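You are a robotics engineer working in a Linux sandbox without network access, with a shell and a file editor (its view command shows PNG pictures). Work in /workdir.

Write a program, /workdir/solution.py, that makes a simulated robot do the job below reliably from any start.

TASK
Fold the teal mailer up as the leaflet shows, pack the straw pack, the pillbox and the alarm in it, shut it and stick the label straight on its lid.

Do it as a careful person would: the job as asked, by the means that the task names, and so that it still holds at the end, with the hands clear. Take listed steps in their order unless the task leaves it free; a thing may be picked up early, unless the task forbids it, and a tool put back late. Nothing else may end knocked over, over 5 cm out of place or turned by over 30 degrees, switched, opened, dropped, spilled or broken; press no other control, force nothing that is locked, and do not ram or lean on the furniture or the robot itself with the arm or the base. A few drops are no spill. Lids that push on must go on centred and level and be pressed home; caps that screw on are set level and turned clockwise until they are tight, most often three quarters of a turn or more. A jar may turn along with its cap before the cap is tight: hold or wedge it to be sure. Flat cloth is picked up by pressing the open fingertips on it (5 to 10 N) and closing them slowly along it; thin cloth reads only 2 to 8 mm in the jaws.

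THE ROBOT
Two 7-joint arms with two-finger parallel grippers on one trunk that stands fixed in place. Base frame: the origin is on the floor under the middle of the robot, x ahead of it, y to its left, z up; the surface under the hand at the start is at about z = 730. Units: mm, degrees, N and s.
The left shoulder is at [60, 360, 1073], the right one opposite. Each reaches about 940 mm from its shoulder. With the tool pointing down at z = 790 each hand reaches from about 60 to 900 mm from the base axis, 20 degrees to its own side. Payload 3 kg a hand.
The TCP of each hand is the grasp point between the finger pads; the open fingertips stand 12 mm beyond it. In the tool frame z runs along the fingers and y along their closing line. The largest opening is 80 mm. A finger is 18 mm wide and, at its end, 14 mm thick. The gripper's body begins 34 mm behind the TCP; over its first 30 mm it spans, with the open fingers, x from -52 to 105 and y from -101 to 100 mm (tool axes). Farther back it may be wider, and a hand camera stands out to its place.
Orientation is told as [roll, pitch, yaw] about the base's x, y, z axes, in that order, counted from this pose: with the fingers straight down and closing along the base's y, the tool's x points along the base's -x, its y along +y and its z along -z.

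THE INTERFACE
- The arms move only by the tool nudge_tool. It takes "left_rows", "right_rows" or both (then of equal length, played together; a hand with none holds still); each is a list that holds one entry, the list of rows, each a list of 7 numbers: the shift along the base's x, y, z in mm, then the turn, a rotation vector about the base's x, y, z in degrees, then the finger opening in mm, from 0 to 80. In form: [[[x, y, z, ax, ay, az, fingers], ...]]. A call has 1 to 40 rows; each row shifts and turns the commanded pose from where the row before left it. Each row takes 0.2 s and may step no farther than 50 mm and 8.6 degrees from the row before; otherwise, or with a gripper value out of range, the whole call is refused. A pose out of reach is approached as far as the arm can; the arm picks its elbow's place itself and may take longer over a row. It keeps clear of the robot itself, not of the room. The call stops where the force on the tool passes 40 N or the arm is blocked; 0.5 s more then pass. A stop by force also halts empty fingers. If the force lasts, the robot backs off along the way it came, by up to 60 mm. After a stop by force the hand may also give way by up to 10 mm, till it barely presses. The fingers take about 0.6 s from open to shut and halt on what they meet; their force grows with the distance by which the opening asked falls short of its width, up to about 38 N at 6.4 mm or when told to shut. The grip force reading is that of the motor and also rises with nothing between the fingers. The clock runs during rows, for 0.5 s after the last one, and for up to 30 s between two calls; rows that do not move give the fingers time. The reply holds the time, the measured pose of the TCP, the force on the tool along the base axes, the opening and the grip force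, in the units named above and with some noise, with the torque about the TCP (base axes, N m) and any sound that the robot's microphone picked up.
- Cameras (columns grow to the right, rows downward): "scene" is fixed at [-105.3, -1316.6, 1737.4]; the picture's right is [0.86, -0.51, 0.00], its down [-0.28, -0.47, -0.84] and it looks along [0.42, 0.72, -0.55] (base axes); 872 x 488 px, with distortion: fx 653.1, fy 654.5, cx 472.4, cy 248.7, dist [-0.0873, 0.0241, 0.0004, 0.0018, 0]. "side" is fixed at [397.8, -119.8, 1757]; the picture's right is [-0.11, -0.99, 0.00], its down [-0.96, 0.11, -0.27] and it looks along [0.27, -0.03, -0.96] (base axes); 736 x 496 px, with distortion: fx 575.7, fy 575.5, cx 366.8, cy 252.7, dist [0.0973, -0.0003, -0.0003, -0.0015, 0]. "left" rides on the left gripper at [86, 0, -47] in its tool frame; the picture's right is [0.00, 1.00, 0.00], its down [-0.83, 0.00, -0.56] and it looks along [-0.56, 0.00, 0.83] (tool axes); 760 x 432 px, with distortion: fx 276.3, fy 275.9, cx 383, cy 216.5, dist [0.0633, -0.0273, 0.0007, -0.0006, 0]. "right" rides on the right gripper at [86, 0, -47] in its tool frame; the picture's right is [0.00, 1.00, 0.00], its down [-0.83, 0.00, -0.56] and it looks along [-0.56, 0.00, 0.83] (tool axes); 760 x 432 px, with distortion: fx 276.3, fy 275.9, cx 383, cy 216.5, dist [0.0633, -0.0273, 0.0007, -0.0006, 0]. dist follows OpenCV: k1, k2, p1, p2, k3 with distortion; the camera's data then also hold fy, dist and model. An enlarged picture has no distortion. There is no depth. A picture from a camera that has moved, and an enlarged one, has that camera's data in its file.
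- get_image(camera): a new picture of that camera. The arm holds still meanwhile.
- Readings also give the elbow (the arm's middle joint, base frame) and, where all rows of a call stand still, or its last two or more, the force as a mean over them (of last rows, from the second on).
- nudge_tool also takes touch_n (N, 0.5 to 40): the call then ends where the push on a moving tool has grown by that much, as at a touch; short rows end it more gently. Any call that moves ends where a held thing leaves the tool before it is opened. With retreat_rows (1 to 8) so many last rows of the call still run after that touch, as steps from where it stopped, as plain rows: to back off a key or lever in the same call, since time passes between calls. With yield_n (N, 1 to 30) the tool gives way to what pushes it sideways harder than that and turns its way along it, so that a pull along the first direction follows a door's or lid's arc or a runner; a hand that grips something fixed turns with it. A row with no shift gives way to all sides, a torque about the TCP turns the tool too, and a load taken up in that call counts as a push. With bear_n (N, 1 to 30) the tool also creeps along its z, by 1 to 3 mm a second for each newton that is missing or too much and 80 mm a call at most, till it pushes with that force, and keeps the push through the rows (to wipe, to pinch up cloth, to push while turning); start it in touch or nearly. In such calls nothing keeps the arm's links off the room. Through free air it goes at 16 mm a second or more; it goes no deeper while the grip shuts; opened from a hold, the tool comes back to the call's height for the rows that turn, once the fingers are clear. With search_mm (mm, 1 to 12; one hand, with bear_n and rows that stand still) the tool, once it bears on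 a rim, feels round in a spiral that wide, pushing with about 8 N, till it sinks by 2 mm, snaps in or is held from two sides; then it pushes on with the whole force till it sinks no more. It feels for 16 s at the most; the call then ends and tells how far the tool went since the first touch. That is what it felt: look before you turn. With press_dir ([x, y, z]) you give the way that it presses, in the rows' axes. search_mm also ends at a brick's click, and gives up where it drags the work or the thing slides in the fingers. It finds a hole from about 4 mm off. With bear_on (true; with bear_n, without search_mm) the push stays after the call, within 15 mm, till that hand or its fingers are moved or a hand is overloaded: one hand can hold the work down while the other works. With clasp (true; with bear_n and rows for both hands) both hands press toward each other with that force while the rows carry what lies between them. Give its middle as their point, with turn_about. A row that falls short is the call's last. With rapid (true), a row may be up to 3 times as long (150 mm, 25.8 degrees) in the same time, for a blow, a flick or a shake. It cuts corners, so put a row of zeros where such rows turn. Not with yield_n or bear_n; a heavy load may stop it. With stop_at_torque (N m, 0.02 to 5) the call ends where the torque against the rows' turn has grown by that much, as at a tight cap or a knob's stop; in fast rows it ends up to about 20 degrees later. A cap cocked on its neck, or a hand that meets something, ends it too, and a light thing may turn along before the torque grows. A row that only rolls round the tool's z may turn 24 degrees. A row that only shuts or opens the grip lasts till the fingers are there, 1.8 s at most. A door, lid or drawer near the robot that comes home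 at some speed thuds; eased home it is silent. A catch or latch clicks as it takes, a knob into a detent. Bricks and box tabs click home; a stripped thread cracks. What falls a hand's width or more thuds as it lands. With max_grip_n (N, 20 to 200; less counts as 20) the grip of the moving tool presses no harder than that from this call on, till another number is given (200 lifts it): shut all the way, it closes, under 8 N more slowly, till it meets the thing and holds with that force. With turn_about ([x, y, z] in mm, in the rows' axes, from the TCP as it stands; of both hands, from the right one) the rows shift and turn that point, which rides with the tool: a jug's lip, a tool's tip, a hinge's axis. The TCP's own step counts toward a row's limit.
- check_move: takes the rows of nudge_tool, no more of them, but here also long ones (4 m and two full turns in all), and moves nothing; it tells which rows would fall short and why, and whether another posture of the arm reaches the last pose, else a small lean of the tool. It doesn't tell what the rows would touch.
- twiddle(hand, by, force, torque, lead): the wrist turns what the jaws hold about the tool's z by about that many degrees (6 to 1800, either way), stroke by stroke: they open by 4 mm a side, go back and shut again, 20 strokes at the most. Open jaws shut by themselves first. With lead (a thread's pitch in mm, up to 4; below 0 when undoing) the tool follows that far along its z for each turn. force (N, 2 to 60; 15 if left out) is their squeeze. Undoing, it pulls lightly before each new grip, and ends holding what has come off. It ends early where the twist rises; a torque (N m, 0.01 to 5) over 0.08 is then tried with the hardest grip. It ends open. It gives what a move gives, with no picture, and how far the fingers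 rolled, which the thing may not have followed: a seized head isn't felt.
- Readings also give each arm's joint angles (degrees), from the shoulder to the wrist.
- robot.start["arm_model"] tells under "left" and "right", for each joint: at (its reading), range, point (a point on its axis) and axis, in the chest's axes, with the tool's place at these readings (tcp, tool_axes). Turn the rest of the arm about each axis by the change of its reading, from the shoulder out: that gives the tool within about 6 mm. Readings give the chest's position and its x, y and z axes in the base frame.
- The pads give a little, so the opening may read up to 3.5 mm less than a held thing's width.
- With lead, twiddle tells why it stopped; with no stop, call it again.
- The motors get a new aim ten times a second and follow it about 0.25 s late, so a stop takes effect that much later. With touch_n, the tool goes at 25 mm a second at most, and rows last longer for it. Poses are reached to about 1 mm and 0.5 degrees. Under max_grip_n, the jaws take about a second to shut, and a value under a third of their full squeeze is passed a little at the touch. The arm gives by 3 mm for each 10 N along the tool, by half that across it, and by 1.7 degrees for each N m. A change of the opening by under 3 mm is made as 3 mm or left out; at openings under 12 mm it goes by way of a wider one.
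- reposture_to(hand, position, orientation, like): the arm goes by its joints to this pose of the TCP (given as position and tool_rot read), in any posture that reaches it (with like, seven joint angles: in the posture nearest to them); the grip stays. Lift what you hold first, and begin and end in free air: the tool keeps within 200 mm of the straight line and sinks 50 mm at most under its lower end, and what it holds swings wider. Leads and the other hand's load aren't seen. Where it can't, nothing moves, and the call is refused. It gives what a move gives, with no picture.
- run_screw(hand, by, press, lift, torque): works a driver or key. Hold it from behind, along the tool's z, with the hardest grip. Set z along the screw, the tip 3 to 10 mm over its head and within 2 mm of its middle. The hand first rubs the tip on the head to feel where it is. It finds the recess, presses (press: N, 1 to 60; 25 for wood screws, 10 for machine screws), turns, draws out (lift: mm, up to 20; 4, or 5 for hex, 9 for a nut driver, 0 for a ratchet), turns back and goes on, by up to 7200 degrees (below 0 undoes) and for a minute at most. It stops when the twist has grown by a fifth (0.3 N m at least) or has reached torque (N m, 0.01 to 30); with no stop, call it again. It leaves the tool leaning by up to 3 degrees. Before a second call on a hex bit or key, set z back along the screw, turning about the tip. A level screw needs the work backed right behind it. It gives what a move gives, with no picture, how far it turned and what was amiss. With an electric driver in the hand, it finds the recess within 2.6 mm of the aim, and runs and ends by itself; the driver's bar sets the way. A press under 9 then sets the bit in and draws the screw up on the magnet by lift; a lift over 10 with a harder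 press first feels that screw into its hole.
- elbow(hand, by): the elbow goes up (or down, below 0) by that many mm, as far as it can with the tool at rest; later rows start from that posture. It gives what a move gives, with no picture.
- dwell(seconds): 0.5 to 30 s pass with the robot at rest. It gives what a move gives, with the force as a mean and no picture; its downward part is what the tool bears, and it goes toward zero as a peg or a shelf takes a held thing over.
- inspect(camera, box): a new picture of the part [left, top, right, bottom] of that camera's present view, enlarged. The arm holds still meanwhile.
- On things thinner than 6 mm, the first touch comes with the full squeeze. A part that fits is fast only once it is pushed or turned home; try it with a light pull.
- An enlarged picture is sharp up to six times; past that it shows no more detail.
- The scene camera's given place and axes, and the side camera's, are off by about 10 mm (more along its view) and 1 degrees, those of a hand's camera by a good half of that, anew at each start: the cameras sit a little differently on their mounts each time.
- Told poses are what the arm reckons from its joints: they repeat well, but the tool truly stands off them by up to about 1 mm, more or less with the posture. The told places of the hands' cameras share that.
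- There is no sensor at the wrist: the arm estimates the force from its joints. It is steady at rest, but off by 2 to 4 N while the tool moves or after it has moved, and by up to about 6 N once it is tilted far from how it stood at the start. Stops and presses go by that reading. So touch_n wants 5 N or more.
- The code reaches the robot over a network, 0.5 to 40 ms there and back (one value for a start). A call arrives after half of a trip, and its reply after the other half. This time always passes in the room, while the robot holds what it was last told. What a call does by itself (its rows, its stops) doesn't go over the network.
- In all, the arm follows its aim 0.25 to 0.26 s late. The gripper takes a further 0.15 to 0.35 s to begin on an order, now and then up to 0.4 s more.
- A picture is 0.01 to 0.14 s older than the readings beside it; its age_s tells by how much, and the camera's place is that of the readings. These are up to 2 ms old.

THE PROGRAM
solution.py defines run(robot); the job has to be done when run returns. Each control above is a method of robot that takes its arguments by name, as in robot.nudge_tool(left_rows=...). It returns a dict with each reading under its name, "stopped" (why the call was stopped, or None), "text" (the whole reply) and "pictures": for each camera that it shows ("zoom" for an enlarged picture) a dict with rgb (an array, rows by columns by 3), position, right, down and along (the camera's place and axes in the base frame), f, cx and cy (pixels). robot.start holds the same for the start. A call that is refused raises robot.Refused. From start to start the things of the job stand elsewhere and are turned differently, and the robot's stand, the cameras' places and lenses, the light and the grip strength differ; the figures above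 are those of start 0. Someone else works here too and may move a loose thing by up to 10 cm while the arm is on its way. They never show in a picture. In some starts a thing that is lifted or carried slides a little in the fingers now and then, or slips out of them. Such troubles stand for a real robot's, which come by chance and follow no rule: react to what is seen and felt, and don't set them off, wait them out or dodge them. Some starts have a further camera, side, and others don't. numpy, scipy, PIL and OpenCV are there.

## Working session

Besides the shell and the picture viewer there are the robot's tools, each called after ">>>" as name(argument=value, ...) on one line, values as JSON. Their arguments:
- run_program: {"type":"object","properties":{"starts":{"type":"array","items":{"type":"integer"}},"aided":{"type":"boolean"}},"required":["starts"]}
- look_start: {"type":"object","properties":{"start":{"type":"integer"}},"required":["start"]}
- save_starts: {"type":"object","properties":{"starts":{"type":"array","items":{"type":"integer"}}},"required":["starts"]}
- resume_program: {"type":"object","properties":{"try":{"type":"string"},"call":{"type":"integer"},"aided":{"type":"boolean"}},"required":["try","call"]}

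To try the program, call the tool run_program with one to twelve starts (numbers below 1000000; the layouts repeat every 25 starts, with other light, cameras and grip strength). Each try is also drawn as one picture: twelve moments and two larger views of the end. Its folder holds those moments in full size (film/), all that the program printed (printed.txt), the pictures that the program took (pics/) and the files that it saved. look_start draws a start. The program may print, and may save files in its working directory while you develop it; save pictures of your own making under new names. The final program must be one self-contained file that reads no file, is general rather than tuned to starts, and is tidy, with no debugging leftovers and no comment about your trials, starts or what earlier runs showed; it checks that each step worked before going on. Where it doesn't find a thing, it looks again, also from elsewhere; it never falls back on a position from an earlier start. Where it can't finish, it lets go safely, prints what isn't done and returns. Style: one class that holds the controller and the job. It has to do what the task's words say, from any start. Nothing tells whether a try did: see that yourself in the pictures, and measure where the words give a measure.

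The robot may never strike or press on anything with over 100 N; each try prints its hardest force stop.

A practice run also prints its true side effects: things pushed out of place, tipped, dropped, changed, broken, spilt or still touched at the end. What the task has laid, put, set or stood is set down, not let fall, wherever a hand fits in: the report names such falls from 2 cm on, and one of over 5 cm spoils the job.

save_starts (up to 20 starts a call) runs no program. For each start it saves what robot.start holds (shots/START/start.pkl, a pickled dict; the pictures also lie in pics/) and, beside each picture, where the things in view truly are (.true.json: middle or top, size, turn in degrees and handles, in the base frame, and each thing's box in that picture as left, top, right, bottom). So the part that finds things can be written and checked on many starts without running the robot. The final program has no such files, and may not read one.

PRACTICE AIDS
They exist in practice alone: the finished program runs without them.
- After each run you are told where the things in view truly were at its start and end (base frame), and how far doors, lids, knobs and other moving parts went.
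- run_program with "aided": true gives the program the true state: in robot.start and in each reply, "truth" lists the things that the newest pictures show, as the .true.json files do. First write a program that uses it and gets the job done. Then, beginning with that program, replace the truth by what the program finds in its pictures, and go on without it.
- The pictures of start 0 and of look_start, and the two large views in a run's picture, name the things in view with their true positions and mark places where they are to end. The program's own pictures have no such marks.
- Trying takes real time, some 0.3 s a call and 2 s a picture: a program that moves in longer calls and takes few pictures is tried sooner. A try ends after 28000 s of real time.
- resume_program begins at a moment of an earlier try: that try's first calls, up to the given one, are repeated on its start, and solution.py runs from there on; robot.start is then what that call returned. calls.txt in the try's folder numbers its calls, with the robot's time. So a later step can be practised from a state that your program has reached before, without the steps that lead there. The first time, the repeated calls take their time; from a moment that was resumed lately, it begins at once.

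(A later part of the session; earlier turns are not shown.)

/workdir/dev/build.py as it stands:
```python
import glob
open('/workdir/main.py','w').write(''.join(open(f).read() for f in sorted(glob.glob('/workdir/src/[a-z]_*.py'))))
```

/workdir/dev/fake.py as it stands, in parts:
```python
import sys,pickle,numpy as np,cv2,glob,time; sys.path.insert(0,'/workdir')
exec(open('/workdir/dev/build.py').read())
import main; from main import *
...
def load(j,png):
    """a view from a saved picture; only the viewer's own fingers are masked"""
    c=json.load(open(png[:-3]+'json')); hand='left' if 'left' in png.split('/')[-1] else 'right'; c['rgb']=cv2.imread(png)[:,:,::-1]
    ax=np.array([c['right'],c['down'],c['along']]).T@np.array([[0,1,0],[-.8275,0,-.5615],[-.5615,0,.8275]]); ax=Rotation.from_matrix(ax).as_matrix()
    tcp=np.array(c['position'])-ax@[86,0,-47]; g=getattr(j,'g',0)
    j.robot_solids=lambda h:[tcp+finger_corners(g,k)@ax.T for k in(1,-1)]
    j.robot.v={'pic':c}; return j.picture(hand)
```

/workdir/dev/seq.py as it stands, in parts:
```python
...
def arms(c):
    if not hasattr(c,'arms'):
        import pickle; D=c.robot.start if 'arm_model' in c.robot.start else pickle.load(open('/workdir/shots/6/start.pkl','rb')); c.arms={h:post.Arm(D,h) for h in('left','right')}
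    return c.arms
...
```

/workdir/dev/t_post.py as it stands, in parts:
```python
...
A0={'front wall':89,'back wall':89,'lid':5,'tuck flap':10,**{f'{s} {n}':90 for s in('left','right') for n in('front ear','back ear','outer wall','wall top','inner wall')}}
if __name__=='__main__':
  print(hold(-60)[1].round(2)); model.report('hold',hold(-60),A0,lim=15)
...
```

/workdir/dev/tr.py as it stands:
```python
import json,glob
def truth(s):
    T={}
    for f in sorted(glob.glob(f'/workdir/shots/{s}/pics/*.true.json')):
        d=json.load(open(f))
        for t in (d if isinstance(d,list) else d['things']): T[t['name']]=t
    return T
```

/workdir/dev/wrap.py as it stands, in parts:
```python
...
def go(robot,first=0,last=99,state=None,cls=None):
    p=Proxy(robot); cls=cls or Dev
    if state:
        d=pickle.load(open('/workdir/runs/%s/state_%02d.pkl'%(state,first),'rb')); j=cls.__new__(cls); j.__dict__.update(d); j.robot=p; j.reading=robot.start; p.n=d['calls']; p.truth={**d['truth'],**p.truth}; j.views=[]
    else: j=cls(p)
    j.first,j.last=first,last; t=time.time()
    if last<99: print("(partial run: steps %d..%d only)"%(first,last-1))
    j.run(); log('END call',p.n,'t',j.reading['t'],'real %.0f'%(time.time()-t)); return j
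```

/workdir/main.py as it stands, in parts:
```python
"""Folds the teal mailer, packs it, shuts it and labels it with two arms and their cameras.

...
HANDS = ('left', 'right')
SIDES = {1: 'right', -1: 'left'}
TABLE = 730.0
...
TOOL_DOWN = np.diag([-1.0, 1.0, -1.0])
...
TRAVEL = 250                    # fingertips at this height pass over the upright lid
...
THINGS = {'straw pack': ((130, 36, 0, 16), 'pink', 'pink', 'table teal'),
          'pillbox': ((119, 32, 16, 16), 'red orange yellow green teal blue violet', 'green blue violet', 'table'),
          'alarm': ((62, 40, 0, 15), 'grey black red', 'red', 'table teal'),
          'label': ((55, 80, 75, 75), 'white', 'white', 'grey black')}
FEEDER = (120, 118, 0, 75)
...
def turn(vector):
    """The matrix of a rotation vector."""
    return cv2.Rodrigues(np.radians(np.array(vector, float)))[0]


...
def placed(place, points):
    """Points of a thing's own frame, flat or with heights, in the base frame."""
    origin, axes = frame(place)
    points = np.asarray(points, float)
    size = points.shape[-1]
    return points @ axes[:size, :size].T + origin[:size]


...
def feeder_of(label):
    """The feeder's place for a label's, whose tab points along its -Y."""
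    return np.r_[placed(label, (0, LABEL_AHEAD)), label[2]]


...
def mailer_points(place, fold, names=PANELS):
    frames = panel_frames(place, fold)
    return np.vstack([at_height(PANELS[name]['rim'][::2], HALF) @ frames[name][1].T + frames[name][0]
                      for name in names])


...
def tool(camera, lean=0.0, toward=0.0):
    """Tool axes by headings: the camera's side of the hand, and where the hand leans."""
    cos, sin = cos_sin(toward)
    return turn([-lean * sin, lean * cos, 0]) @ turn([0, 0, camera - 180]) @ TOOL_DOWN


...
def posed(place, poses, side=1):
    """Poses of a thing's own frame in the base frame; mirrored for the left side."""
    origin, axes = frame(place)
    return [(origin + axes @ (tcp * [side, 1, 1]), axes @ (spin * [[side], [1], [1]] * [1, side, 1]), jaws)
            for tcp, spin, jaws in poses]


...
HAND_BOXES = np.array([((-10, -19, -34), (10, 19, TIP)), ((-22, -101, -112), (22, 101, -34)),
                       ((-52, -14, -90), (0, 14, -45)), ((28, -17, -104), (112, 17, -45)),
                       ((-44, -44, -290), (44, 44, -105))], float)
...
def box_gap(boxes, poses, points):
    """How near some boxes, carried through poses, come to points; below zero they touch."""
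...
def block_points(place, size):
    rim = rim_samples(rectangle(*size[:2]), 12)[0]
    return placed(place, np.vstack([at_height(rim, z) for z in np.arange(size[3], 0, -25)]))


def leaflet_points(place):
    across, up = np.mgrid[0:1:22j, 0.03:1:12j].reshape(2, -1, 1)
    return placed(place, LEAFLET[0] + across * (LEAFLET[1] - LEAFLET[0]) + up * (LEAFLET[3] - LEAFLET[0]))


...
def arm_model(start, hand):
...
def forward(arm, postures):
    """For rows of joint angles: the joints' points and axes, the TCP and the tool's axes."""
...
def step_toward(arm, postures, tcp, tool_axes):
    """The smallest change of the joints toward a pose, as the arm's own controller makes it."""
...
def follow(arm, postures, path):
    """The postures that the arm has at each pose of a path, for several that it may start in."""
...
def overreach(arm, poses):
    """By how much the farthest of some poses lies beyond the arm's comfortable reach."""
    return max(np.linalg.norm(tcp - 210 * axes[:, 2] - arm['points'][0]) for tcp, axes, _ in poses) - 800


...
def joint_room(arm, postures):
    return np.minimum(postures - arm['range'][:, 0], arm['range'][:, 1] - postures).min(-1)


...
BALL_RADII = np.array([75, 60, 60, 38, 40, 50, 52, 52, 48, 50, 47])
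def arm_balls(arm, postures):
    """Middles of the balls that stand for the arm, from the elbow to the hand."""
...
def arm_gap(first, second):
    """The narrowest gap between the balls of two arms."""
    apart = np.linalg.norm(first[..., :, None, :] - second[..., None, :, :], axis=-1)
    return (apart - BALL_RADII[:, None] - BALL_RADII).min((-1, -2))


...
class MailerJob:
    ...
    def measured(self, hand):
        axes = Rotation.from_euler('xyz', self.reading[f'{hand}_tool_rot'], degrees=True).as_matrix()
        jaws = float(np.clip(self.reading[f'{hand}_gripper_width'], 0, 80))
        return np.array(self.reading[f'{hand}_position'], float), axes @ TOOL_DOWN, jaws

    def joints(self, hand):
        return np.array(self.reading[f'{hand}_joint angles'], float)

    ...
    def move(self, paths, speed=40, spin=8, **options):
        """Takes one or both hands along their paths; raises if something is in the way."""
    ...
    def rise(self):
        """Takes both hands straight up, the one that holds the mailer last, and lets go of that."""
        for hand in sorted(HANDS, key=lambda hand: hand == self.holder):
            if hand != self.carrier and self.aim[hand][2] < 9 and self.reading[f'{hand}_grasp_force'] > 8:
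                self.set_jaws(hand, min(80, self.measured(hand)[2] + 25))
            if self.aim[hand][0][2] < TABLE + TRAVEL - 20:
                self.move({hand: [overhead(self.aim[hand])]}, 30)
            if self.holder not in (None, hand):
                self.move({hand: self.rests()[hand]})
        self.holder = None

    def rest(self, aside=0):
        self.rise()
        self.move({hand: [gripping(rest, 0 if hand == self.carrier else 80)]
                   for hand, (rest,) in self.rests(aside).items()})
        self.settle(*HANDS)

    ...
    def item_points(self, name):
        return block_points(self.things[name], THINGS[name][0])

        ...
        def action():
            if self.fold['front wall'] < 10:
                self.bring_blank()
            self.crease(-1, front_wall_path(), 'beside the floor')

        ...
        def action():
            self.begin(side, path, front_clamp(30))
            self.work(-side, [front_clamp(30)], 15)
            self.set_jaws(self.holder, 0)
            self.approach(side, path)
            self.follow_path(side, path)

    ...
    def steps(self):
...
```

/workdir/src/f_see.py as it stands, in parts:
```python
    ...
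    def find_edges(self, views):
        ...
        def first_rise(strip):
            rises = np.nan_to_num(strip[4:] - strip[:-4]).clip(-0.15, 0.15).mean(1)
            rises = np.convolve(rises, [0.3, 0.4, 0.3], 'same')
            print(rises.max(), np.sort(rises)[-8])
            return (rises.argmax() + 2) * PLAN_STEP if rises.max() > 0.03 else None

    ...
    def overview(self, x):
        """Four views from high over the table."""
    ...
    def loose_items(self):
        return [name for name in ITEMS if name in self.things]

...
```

```bash
cd /workdir && sed -i '/print(rises.max()/d; s/if rises.max() > 0.03 else/if rises.max() > 0.033 else/' src/f_see.py && cat > dev/dry.py <<'E'
"""kinematic dry run: python dry.py layouts..."""
import sys,pickle,time,numpy as np; sys.path.insert(0,'/workdir'); sys.path.insert(0,'/workdir/dev')
if __name__=='__main__' and len(sys.argv)>1 and sys.argv[1]=='b': exec(open('/workdir/dev/build.py').read()); sys.argv.pop(1)
from main import *; import main
from tr import truth
np.set_printoptions(precision=0,suppress=True,linewidth=200)
# edge,left,leaflet
ENV={0:(428,436,(928,-96,-100)),1:(382,586,(920,96,-93)),2:(428,486,(960,-56,-101)),3:(334,584,(848,96,-98)),4:(334,434,(788,-264,-86)),5:(384,638,(860,8,-92)),
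6:(284,560,(745,-10,-72)),7:(334,500,(830,-140,-95)),8:(432,560,(900,60,-83)),9:(334,560,(830,20,-102)),10:(432,586,(944,-8,-86)),11:(432,560,(950,100,-88)),12:(384,534,(892,-72,-86)),
13:(334,600,(810,50,-95)),14:(430,486,(920,36,-87)),15:(384,480,(890,-30,-72)),16:(284,634,(788,104,-108)),17:(284,430,(790,-60,-82)),18:(384,480,(895,-90,-90)),19:(334,480,(840,-220,-97)),
20:(334,634,(868,144,-78)),21:(334,560,(860,-40,-100)),22:(430,434,(928,-56,-96)),23:(284,560,(770,-20,-85)),24:(384,400,(885,-140,-86))}
class Refused(Exception): pass
class Kin:
    Refused=Refused
    def __init__(s,n):
        s.start=pickle.load(open(f'/workdir/shots/{n}/start.pkl','rb')); s.arms={h:arm_model(s.start,h) for h in HANDS}; s.q={h:np.array(s.start[h+'_joint angles'],float) for h in HANDS}
        s.g={h:80. for h in HANDS}; s.t=0; s.cmd={h:s.pose(h)[:2] for h in HANDS}; s.worst={}; s.job=None; s.width=0
    def pose(s,h):
        _,_,t,r=forward(s.arms[h],s.q[h][None]); return t[0],r[0],s.g[h]
    def reply(s):
        r={'stopped':None,'text':'click','t':s.t}
        for h in HANDS:
            t,R,g=s.pose(h); r[h+'_position']=t; r[h+'_tool_rot']=Rotation.from_matrix(R@TOOL_DOWN).as_euler('xyz',degrees=True); r[h+'_gripper_width']=max(g,s.width if h=='left' else 0); r[h+'_joint angles']=s.q[h]; r[h+'_grasp_force']=0
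        return r
    def low(s,k,v): s.worst[k]=min(s.worst.get(k,1e9),v)
    def check(s):
        j=s.job; P={h:s.pose(h) for h in HANDS}; B={h:arm_balls(s.arms[h],s.q[h]) for h in HANDS}
        s.low('arms',arm_gap(B['left'],B['right']))
        t,R,_=P['right']; pts=np.vstack([lo+(hi-lo)*GRID for lo,hi in HAND_BOXES[:4]])@R.T+t; s.low('hands',box_gap(HAND_BOXES[:4],[P['left']],pts))
        M=mailer_points(j.place,j.fold)
        for h in HANDS:
            s.low('room '+h[0],joint_room(s.arms[h],s.q[h])); s.low('reach '+h[0],-overreach(s.arms[h],[P[h]]))
            s.low('fix '+h[0],min(box_gap(HAND_BOXES,[P[h]],j.fixtures),(cdist(B[h][:8],j.fixtures).min(1)-BALL_RADII[:8]).min()))
            s.low('link '+h[0],min((cdist(B[h][:8],M).min(1)-BALL_RADII[:8]).min(),(B[h][:8,2]-TABLE-BALL_RADII[:8]).min()))
            I=[j.item_points(n) for n in j.loose_items() if n!=j.target]
            if I: s.low('item '+h[0],box_gap(HAND_BOXES,[P[h]],np.vstack(I)))
    def nudge_tool(s,left_rows=None,right_rows=None,**k):
        rows={h:r[0] for h,r in(('left',left_rows),('right',right_rows)) if r}; n=len(next(iter(rows.values()))); assert 1<=n<=40,n
        for i in range(n):
            for h in rows:
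                r=np.array(rows[h][i]); assert np.linalg.norm(r[:3])<=50 and np.linalg.norm(r[3:6])<=8.6 and 0<=r[6]<=80,r
                t,R=s.cmd[h]; t=t+r[:3]; R=turn(r[3:6])@R; s.cmd[h]=(t,R); s.g[h]=r[6]
                q=follow(s.arms[h],s.q[h][None],[(t,R,0)])[-1]; s.q[h]=step_toward(s.arms[h],q,t,R)[0]
            s.t+=.2
            if i%2==0 or i==n-1: s.check()
        s.t+=.5; return s.reply()
    def dwell(s,seconds): s.t+=seconds; return s.reply()
    def reposture_to(s,hand,position,orientation,like):
        s.q[hand]=np.array(like); s.cmd[hand]=s.pose(hand)[:2]; s.t+=3; s.low('posture',0); s.check(); return s.reply()
GRID=np.indices((3,5,3)).reshape(3,-1).T/[2,4,2]
LIM={'arms':25,'hands':5,'room':5,'reach':-6,'fix':12,'link':15,'item':4,'posture':-1}
class Dry(MailerJob):
    target=None
    def survey(s):
        T=truth(s.n); P=lambda n:np.array([*T[n]['centre'][:2],T[n]['yaw']],float); s.place=P('teal mailer'); s.things={n:P(n) for n in THINGS}
        s.edge,s.left_edge,s.leaflet=ENV[s.n]; s.fixtures=np.vstack([leaflet_points(s.leaflet),block_points(feeder_of(s.things['label']),FEEDER)])
        s.overview(430); m=placed(s.place,(0,78))
        for over in (pose((130,0,TRAVEL),tool(0),0),pose((160,-30,TRAVEL),tool(45,10,-135),0)): s.move({h:posed((min(m[0],680),m[1],-90),[over],k) for k,h in SIDES.items()})
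    def picture(s,h): return None
    def look(s,expected=()):
        s.fold.update(expected); s.bent.update(expected); s.rest(); s.target=None
    def find_thing(s,n,v): return s.things[n]
    def find_held(s,*a): return np.zeros(3)
    def holds(s,w): return True
    def skim_table(s,h): pass
    def pick_up(s,n):
        s.target=n; r=super().pick_up(n)
        if r[2]>0: s.notes.append('grip %s %d'%(n[:5],r[2]))
        return r
    def set_down(s,n,p,*a): s.notes.append('park %s %s'%(n[:5],p)); super().set_down(n,p,*a)
    def push_blank(s,g): super().push_blank(g); s.notes.append('push %s'%s.place)
    def packed(s,n): s.stack+=16; del s.things[n]; return True
    def label_place(s): return np.zeros(3)
    def attempt(s,action,*a):
        def act():
            try: action()
            except RuntimeError as e: s.notes.append('ERR '+str(e)); raise
        super().attempt(act,*a)
def dry(n,last=99):
    k=Kin(n); j=Dry(k); j.n=n; k.job=j; j.notes=[]; t0=time.time(); out=[]
    for i,(what,f) in enumerate(j.steps()[:last]):
        k.worst={}
        try: f()
        except RuntimeError as e: out.append(f'   {i} FAILED {e} {j.notes}'); break
        bad=['%s %.0f'%(a,v) for a,v in k.worst.items() if v<LIM[a.split()[0]]]
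        if bad or j.notes: out.append(f'   {i} {what[:22]}: '+', '.join(bad)+' | '+'; '.join(j.notes))
        j.notes=[]
    print(n,'edge',j.edge,'wall',j.wall_place,'box',j.box_place,'t %.0f'%k.t,'real %.0f'%(time.time()-t0)); print('\n'.join(out),flush=True); return j
if __name__=='__main__':
    for n in sys.argv[1:]: dry(*map(int,n.split(':')))
E
cd dev && export OMP_NUM_THREADS=1 OPENBLAS_NUM_THREADS=1 && python dry.py b 6 0
```

```text
6 edge 284 wall [324 -40 -90] box [480  40 -90] t 1184 real 39
   2 raise the front wall: arms -40, room l -118, room r -8 | push [324. -40. -90.]
   3 loosen the back: arms 24, room l -118, link l -10, room r -124 | 
   4 raise the back wall: room l -118, link l -10, room r -136, link r -49 | 
   5 loosen the right side: room l -118, room r -121, link r -50 | 
   6 loosen the left side: room l -99, link l -59, room r -95 | 
   7 fold in the right back: room l -103, room r -102 | 
   8 fold in the right fron: room l -119, link l -49, room r -110 | 
   9 fold in the left back : room l -395, room r -97, link r -52 | 
   10 fold in the left front: room l -411, room r -98 | 
   11 roll the right side ov: room l -406, room r -107 | 
   12 roll the left side ove: room l -433, room r -93, link r -50 | 
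   13 fold the tuck flap: arms -16, room l -432, link l -16, room r -115 | 
   14 fold the right wing: room l -402, link l -54, room r -94, link r 9 | 
   15 fold the left wing: room l -422, link l -45, room r -95 | 
   16 pack the straw pack: room l -409, link l -49, room r -95 | 
   17 pack the pillbox: room l -406, link l -49, room r -95 | 
   18 pack the alarm: room l -403, link l -58, room r -95 | 
   19 raise the lid: arms -70, room l -556, link l -14, room r -95 | 
   20 shut the lid: arms 19, room l -587, room r -95 | 
   21 stick the label on: room l -655, room r -95, fix r 12 | 
   22 smooth the label down: room l -587 | 
0 edge 428 wall [508 -60 -50] box [503  20 -90] t 1245 real 50
   1 make room:  | park straw [658 361   0]; park pillb [628 236  90]
   2 raise the front wall: arms -79, room l 4, room r -56 | push [508. -60. -50.]
   3 loosen the back: room l -71, room r 0 | 
   4 raise the back wall: room l -389, link l -18, room r -641 | 
   5 loosen the right side: room l -386, link l -50, room r -632, link r 6 | 
   6 loosen the left side: room l -405, room r -578, link r -44 | 
   7 fold in the right back: room l -596, link l -51, room r -598 | 
   8 fold in the right fron: room l -541, link l -54, room r -583 | 
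   9 fold in the left back : room l -588, room r -672 | 
   10 fold in the left front: room l -567, room r -585 | 
   11 roll the right side ov: room l -623, link l -26, room r -614, link r -42 | 
   12 roll the left side ove: room l -592, link l -24, room r -612 | 
   13 fold the tuck flap: arms -24, room l -561, link l -3, room r -588 | 
   14 fold the right wing: arms -13, room l -544, room r -588 | 
   15 fold the left wing: room l -546, link l -30, room r -609, link r -42 | 
   16 pack the straw pack: room l -542, link l -41, room r -575 | 
   17 pack the pillbox: room l -546, link l -41, room r -575 | 
   18 pack the alarm: room l -547, link l -33, room r -575 | 
   19 raise the lid: room l -570, link l -2, room r -609 | 
   20 shut the lid: arms -35, room l -558, room r -614 | 
   21 stick the label on: arms 18, hands -9, room l -561, link l -25, room r -612, fix r 12 | 
   22 smooth the label down: room l -595 | 
```

```bash
cd /workdir/dev && export OMP_NUM_THREADS=1 OPENBLAS_NUM_THREADS=1 && cat > t_trace.py <<'E'
from dry import *
import traceback
n,first,last=map(int,sys.argv[1:4])
k=Kin(n); j=Dry(k); j.n=n; k.job=j; j.notes=[]
on=False
def wrapf(name):
    f=getattr(k,name)
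    def g(**a):
        w=k.worst; k.worst={}; r=f(**a)
        if on:
            st=[x.name for x in traceback.extract_stack() if 'main' in x.filename and x.name not in('play','move','attempt','work','action','in_place','box_attempt')][1:]
            print(name[:4],'/'.join(st[-2:]).ljust(26),*[f"{h[0]}{k.pose(h)[0]-[0,0,730]}{k.q[h]}" for h in HANDS if h+'_rows' in a or a.get('hand')==h],', '.join('%s %.0f'%(a,v) for a,v in k.worst.items() if v<LIM[a.split()[0]]))
        return r
    setattr(k,name,g)
wrapf('nudge_tool'); wrapf('reposture_to')
for i,(what,f) in enumerate(j.steps()[:last]):
    on=i>=first
    if on: print('STEP',what)
    f()
E
python t_trace.py 6 0 3
```

```text
STEP find the things
nudg                            l[471. 238. 413.][  8. -24.   8. 132.   3.  71.  14.] r[479. -80. 412.][ 23. -10.  10. 119.   2.  71.  32.] 
nudg                            l[435. 200. 412.][ 10. -14.   9. 121.   9.  94.  17.] r[ 435. -200.  411.][ 18. -14.   1. 121.   7.  94.  18.] 
nudg                            l[429. 200. 413.][ 10. -31.  12. 138.   5.  69.  19.] r[ 429. -200.  412.][ 18. -30.   5. 138.   2.  69.  22.] 
nudg                            l[498.  88. 263.][ 23.   0.   9. 131.   0.  49. -58.] r[ 498. -172.  262.][ 31.  -6.  -7. 138.  -1.  48. -66.] 
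nudg                            l[466. 116. 262.][ 24.  -7.   9. 140. -12.  46. -93.] r[ 466. -201.  262.][ 32. -14.  -8. 148. -17.  44. -99.] 
STEP make room
nudg rest                       l[432. 136. 262.][ 24. -15.   4. 149.  18.  42. -79.] r[ 408. -209.  262.][ 31. -26. -11. 159.   9.  42. -72.] 
STEP raise the front wall
repo arrange/reposture          r[ 408. -209.  262.][ 44. -28. -26. 159.  -1.  41. -64.] 
nudg bring_blank/push_blank     l[509. 115. 262.][ 22.  -0.   7. 132.   0.  49. -65.] r[ 331. -189.  262.][ 42. -36. -11. 165.  -8.  51. -47.] 
nudg bring_blank/push_blank     l[509. 115.  26.][ 24.  30.   4. 132.  -6.  18. -61.] r[ 331. -189.   26.][ 34.  17.   3. 166.  21.  -3. -70.] room r 4
nudg bring_blank/push_blank     l[509. 115.  16.][ 24.  32.   3. 132.  -6.  16. -61.] r[ 331. -189.   16.][ 32.  20.   5. 165.  21.  -5. -70.] 
nudg bring_blank/push_blank     l[509. 115.  13.][ 24.  32.   3. 132.  -7.  16. -61.] r[ 331. -189.   13.][ 32.  21.   6. 164.  21.  -5. -70.] 
nudg bring_blank/push_blank     l[499. 106.  13.][ 26.  32.   3. 133.  -7.  16. -59.] r[ 341. -180.   13.][ 34.  21.   4. 162.  21.  -4. -69.] 
nudg bring_blank/push_blank     l[440. 107.  13.][ 30.  28.   2. 142.  -6.  10. -54.] r[ 294. -184.   13.][ 32.  20.  10. 169.  21.  -9. -68.] 
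nudg bring_blank/push_blank     l[392. 108.  13.][ 35.  25.   1. 149.  -5.   6. -49.] r[ 255. -188.   13.][ 32.  20.  15. 173.  21. -14. -65.] room r 1
nudg bring_blank/push_blank     l[398. 113.  14.][ 34.  25.   1. 149.  -6.   6. -50.] r[ 251. -193.   14.][ 31.  20.  15. 175.  21. -15. -64.] room r -1
nudg rest/rise                  l[398. 113. 262.][ 31. -16.   5. 149.   2.  47. -55.] room r -1
nudg rest/rise                  r[ 251. -193.  262.][ 36. -54.   6. 175.   6.  59. -53.] room r -8
nudg bring_blank/rest           l[324. 133. 262.][ 37. -33.   1. 165.  15.  41. -63.] r[ 324. -213.  262.][ 32. -44.  -9. 171.   7.  47. -69.] room r 0
repo arrange/reposture          l[324. 133. 262.][ 49. -34. -13. 166.   3.  40. -54.] room r 3
nudg begin_holding/begin        r[ 350. -140.  345.][ -24.  -40.   49.  139.   32.   87. -174.] 
nudg begin_holding/begin        r[ 350. -140.  107.][ -72.  -13.  111.  153.   34.   40. -172.] 
nudg begin_holding/press        r[ 350. -140.   31.][ -90.  -29.  134.  147.   57.   38. -188.] 
nudg begin_holding/press        r[ 350. -140.   21.][ -92.  -31.  136.  147.   60.   38. -190.] 
nudg begin_holding/press        r[ 350. -140.   15.][ -93.  -32.  137.  146.   61.   38. -191.] 
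nudg press/bear                 r[ 350. -140.   15.][ -93.  -32.  137.  146.   61.   38. -191.] 
nudg begin_holding/approach     l[182. 194. 894.][-29.  -6.  44.  11.  31. 150. -49.] room l 5
nudg begin_holding/approach     l[233.  18.  32.][ -83.  -56.  -26. -106.  189.   19.  -17.] arms 1, room l -116
nudg follow_path/strokes        l[247.  18.  18.][ -86.  -59.  -24. -104.  190.   17.  -19.] room l -111
nudg follow_path/strokes        l[286.  18.  65.][-103.  -46.  -19. -101.  196.   34.  -39.] arms -19, room l -111
nudg follow_path/strokes        l[329.  18.  40.][-109.  -53.  -17.  -95.  198.   32.  -45.] arms -40, room l -107
nudg follow_path/strokes        l[271.  18. 114.][ -98.  -35.  -22. -104.  192.   41.  -36.] arms -38, room l -110
nudg rest/rise                  l[271.  18. 262.][ -93.  -10.  -28. -100.  181.   68.  -31.] arms -21, room l -110
nudg rest/rise                  l[324. 133. 262.][-104.    5.  -39. -112.  187.   65.  -56.] arms 13, room l -118
nudg rest/rise                  r[ 350. -140.  262.][ -26.  -34.   58.  147.   36.   73. -174.] room l -118
nudg rest                       l[324. 133. 262.][-104.    5.  -39. -112.  187.   65.  -56.] r[ 324. -213.  262.][ -27.  -64.   51.  166.   59.   77. -108.] room l -118
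```

```bash
cd /workdir; ls; ls dev src; wc -l src/*
```

```text
__pycache__
dev
main.py
pics
runs
shots
solution.py
src
start0
dev:
__pycache__
arm.py
build.py
dry.py
fake.py
geo.py
lay.py
lib.py
m.png
m2.png
model.py
mont.py
off.py
ortho.png
ortho.py
paths.py
post.py
seq.py
summ.py
t_arm.py
t_cal.py
t_col.py
t_edge.py
t_find.py
t_ik.py
t_lab.py
t_lab2.py
t_leaf.py
t_post.py
t_roll.py
t_trace.py
t_wing.py
tile.py
tr.py
wrap.py

src:
a_head.py
b_arm.py
c_paths.py
e_move.py
f_see.py
g_plan.py
h_job.py
  378 src/a_head.py
  228 src/b_arm.py
  338 src/c_paths.py
  225 src/e_move.py
  254 src/f_see.py
  119 src/g_plan.py
  420 src/h_job.py
 1962 total
```

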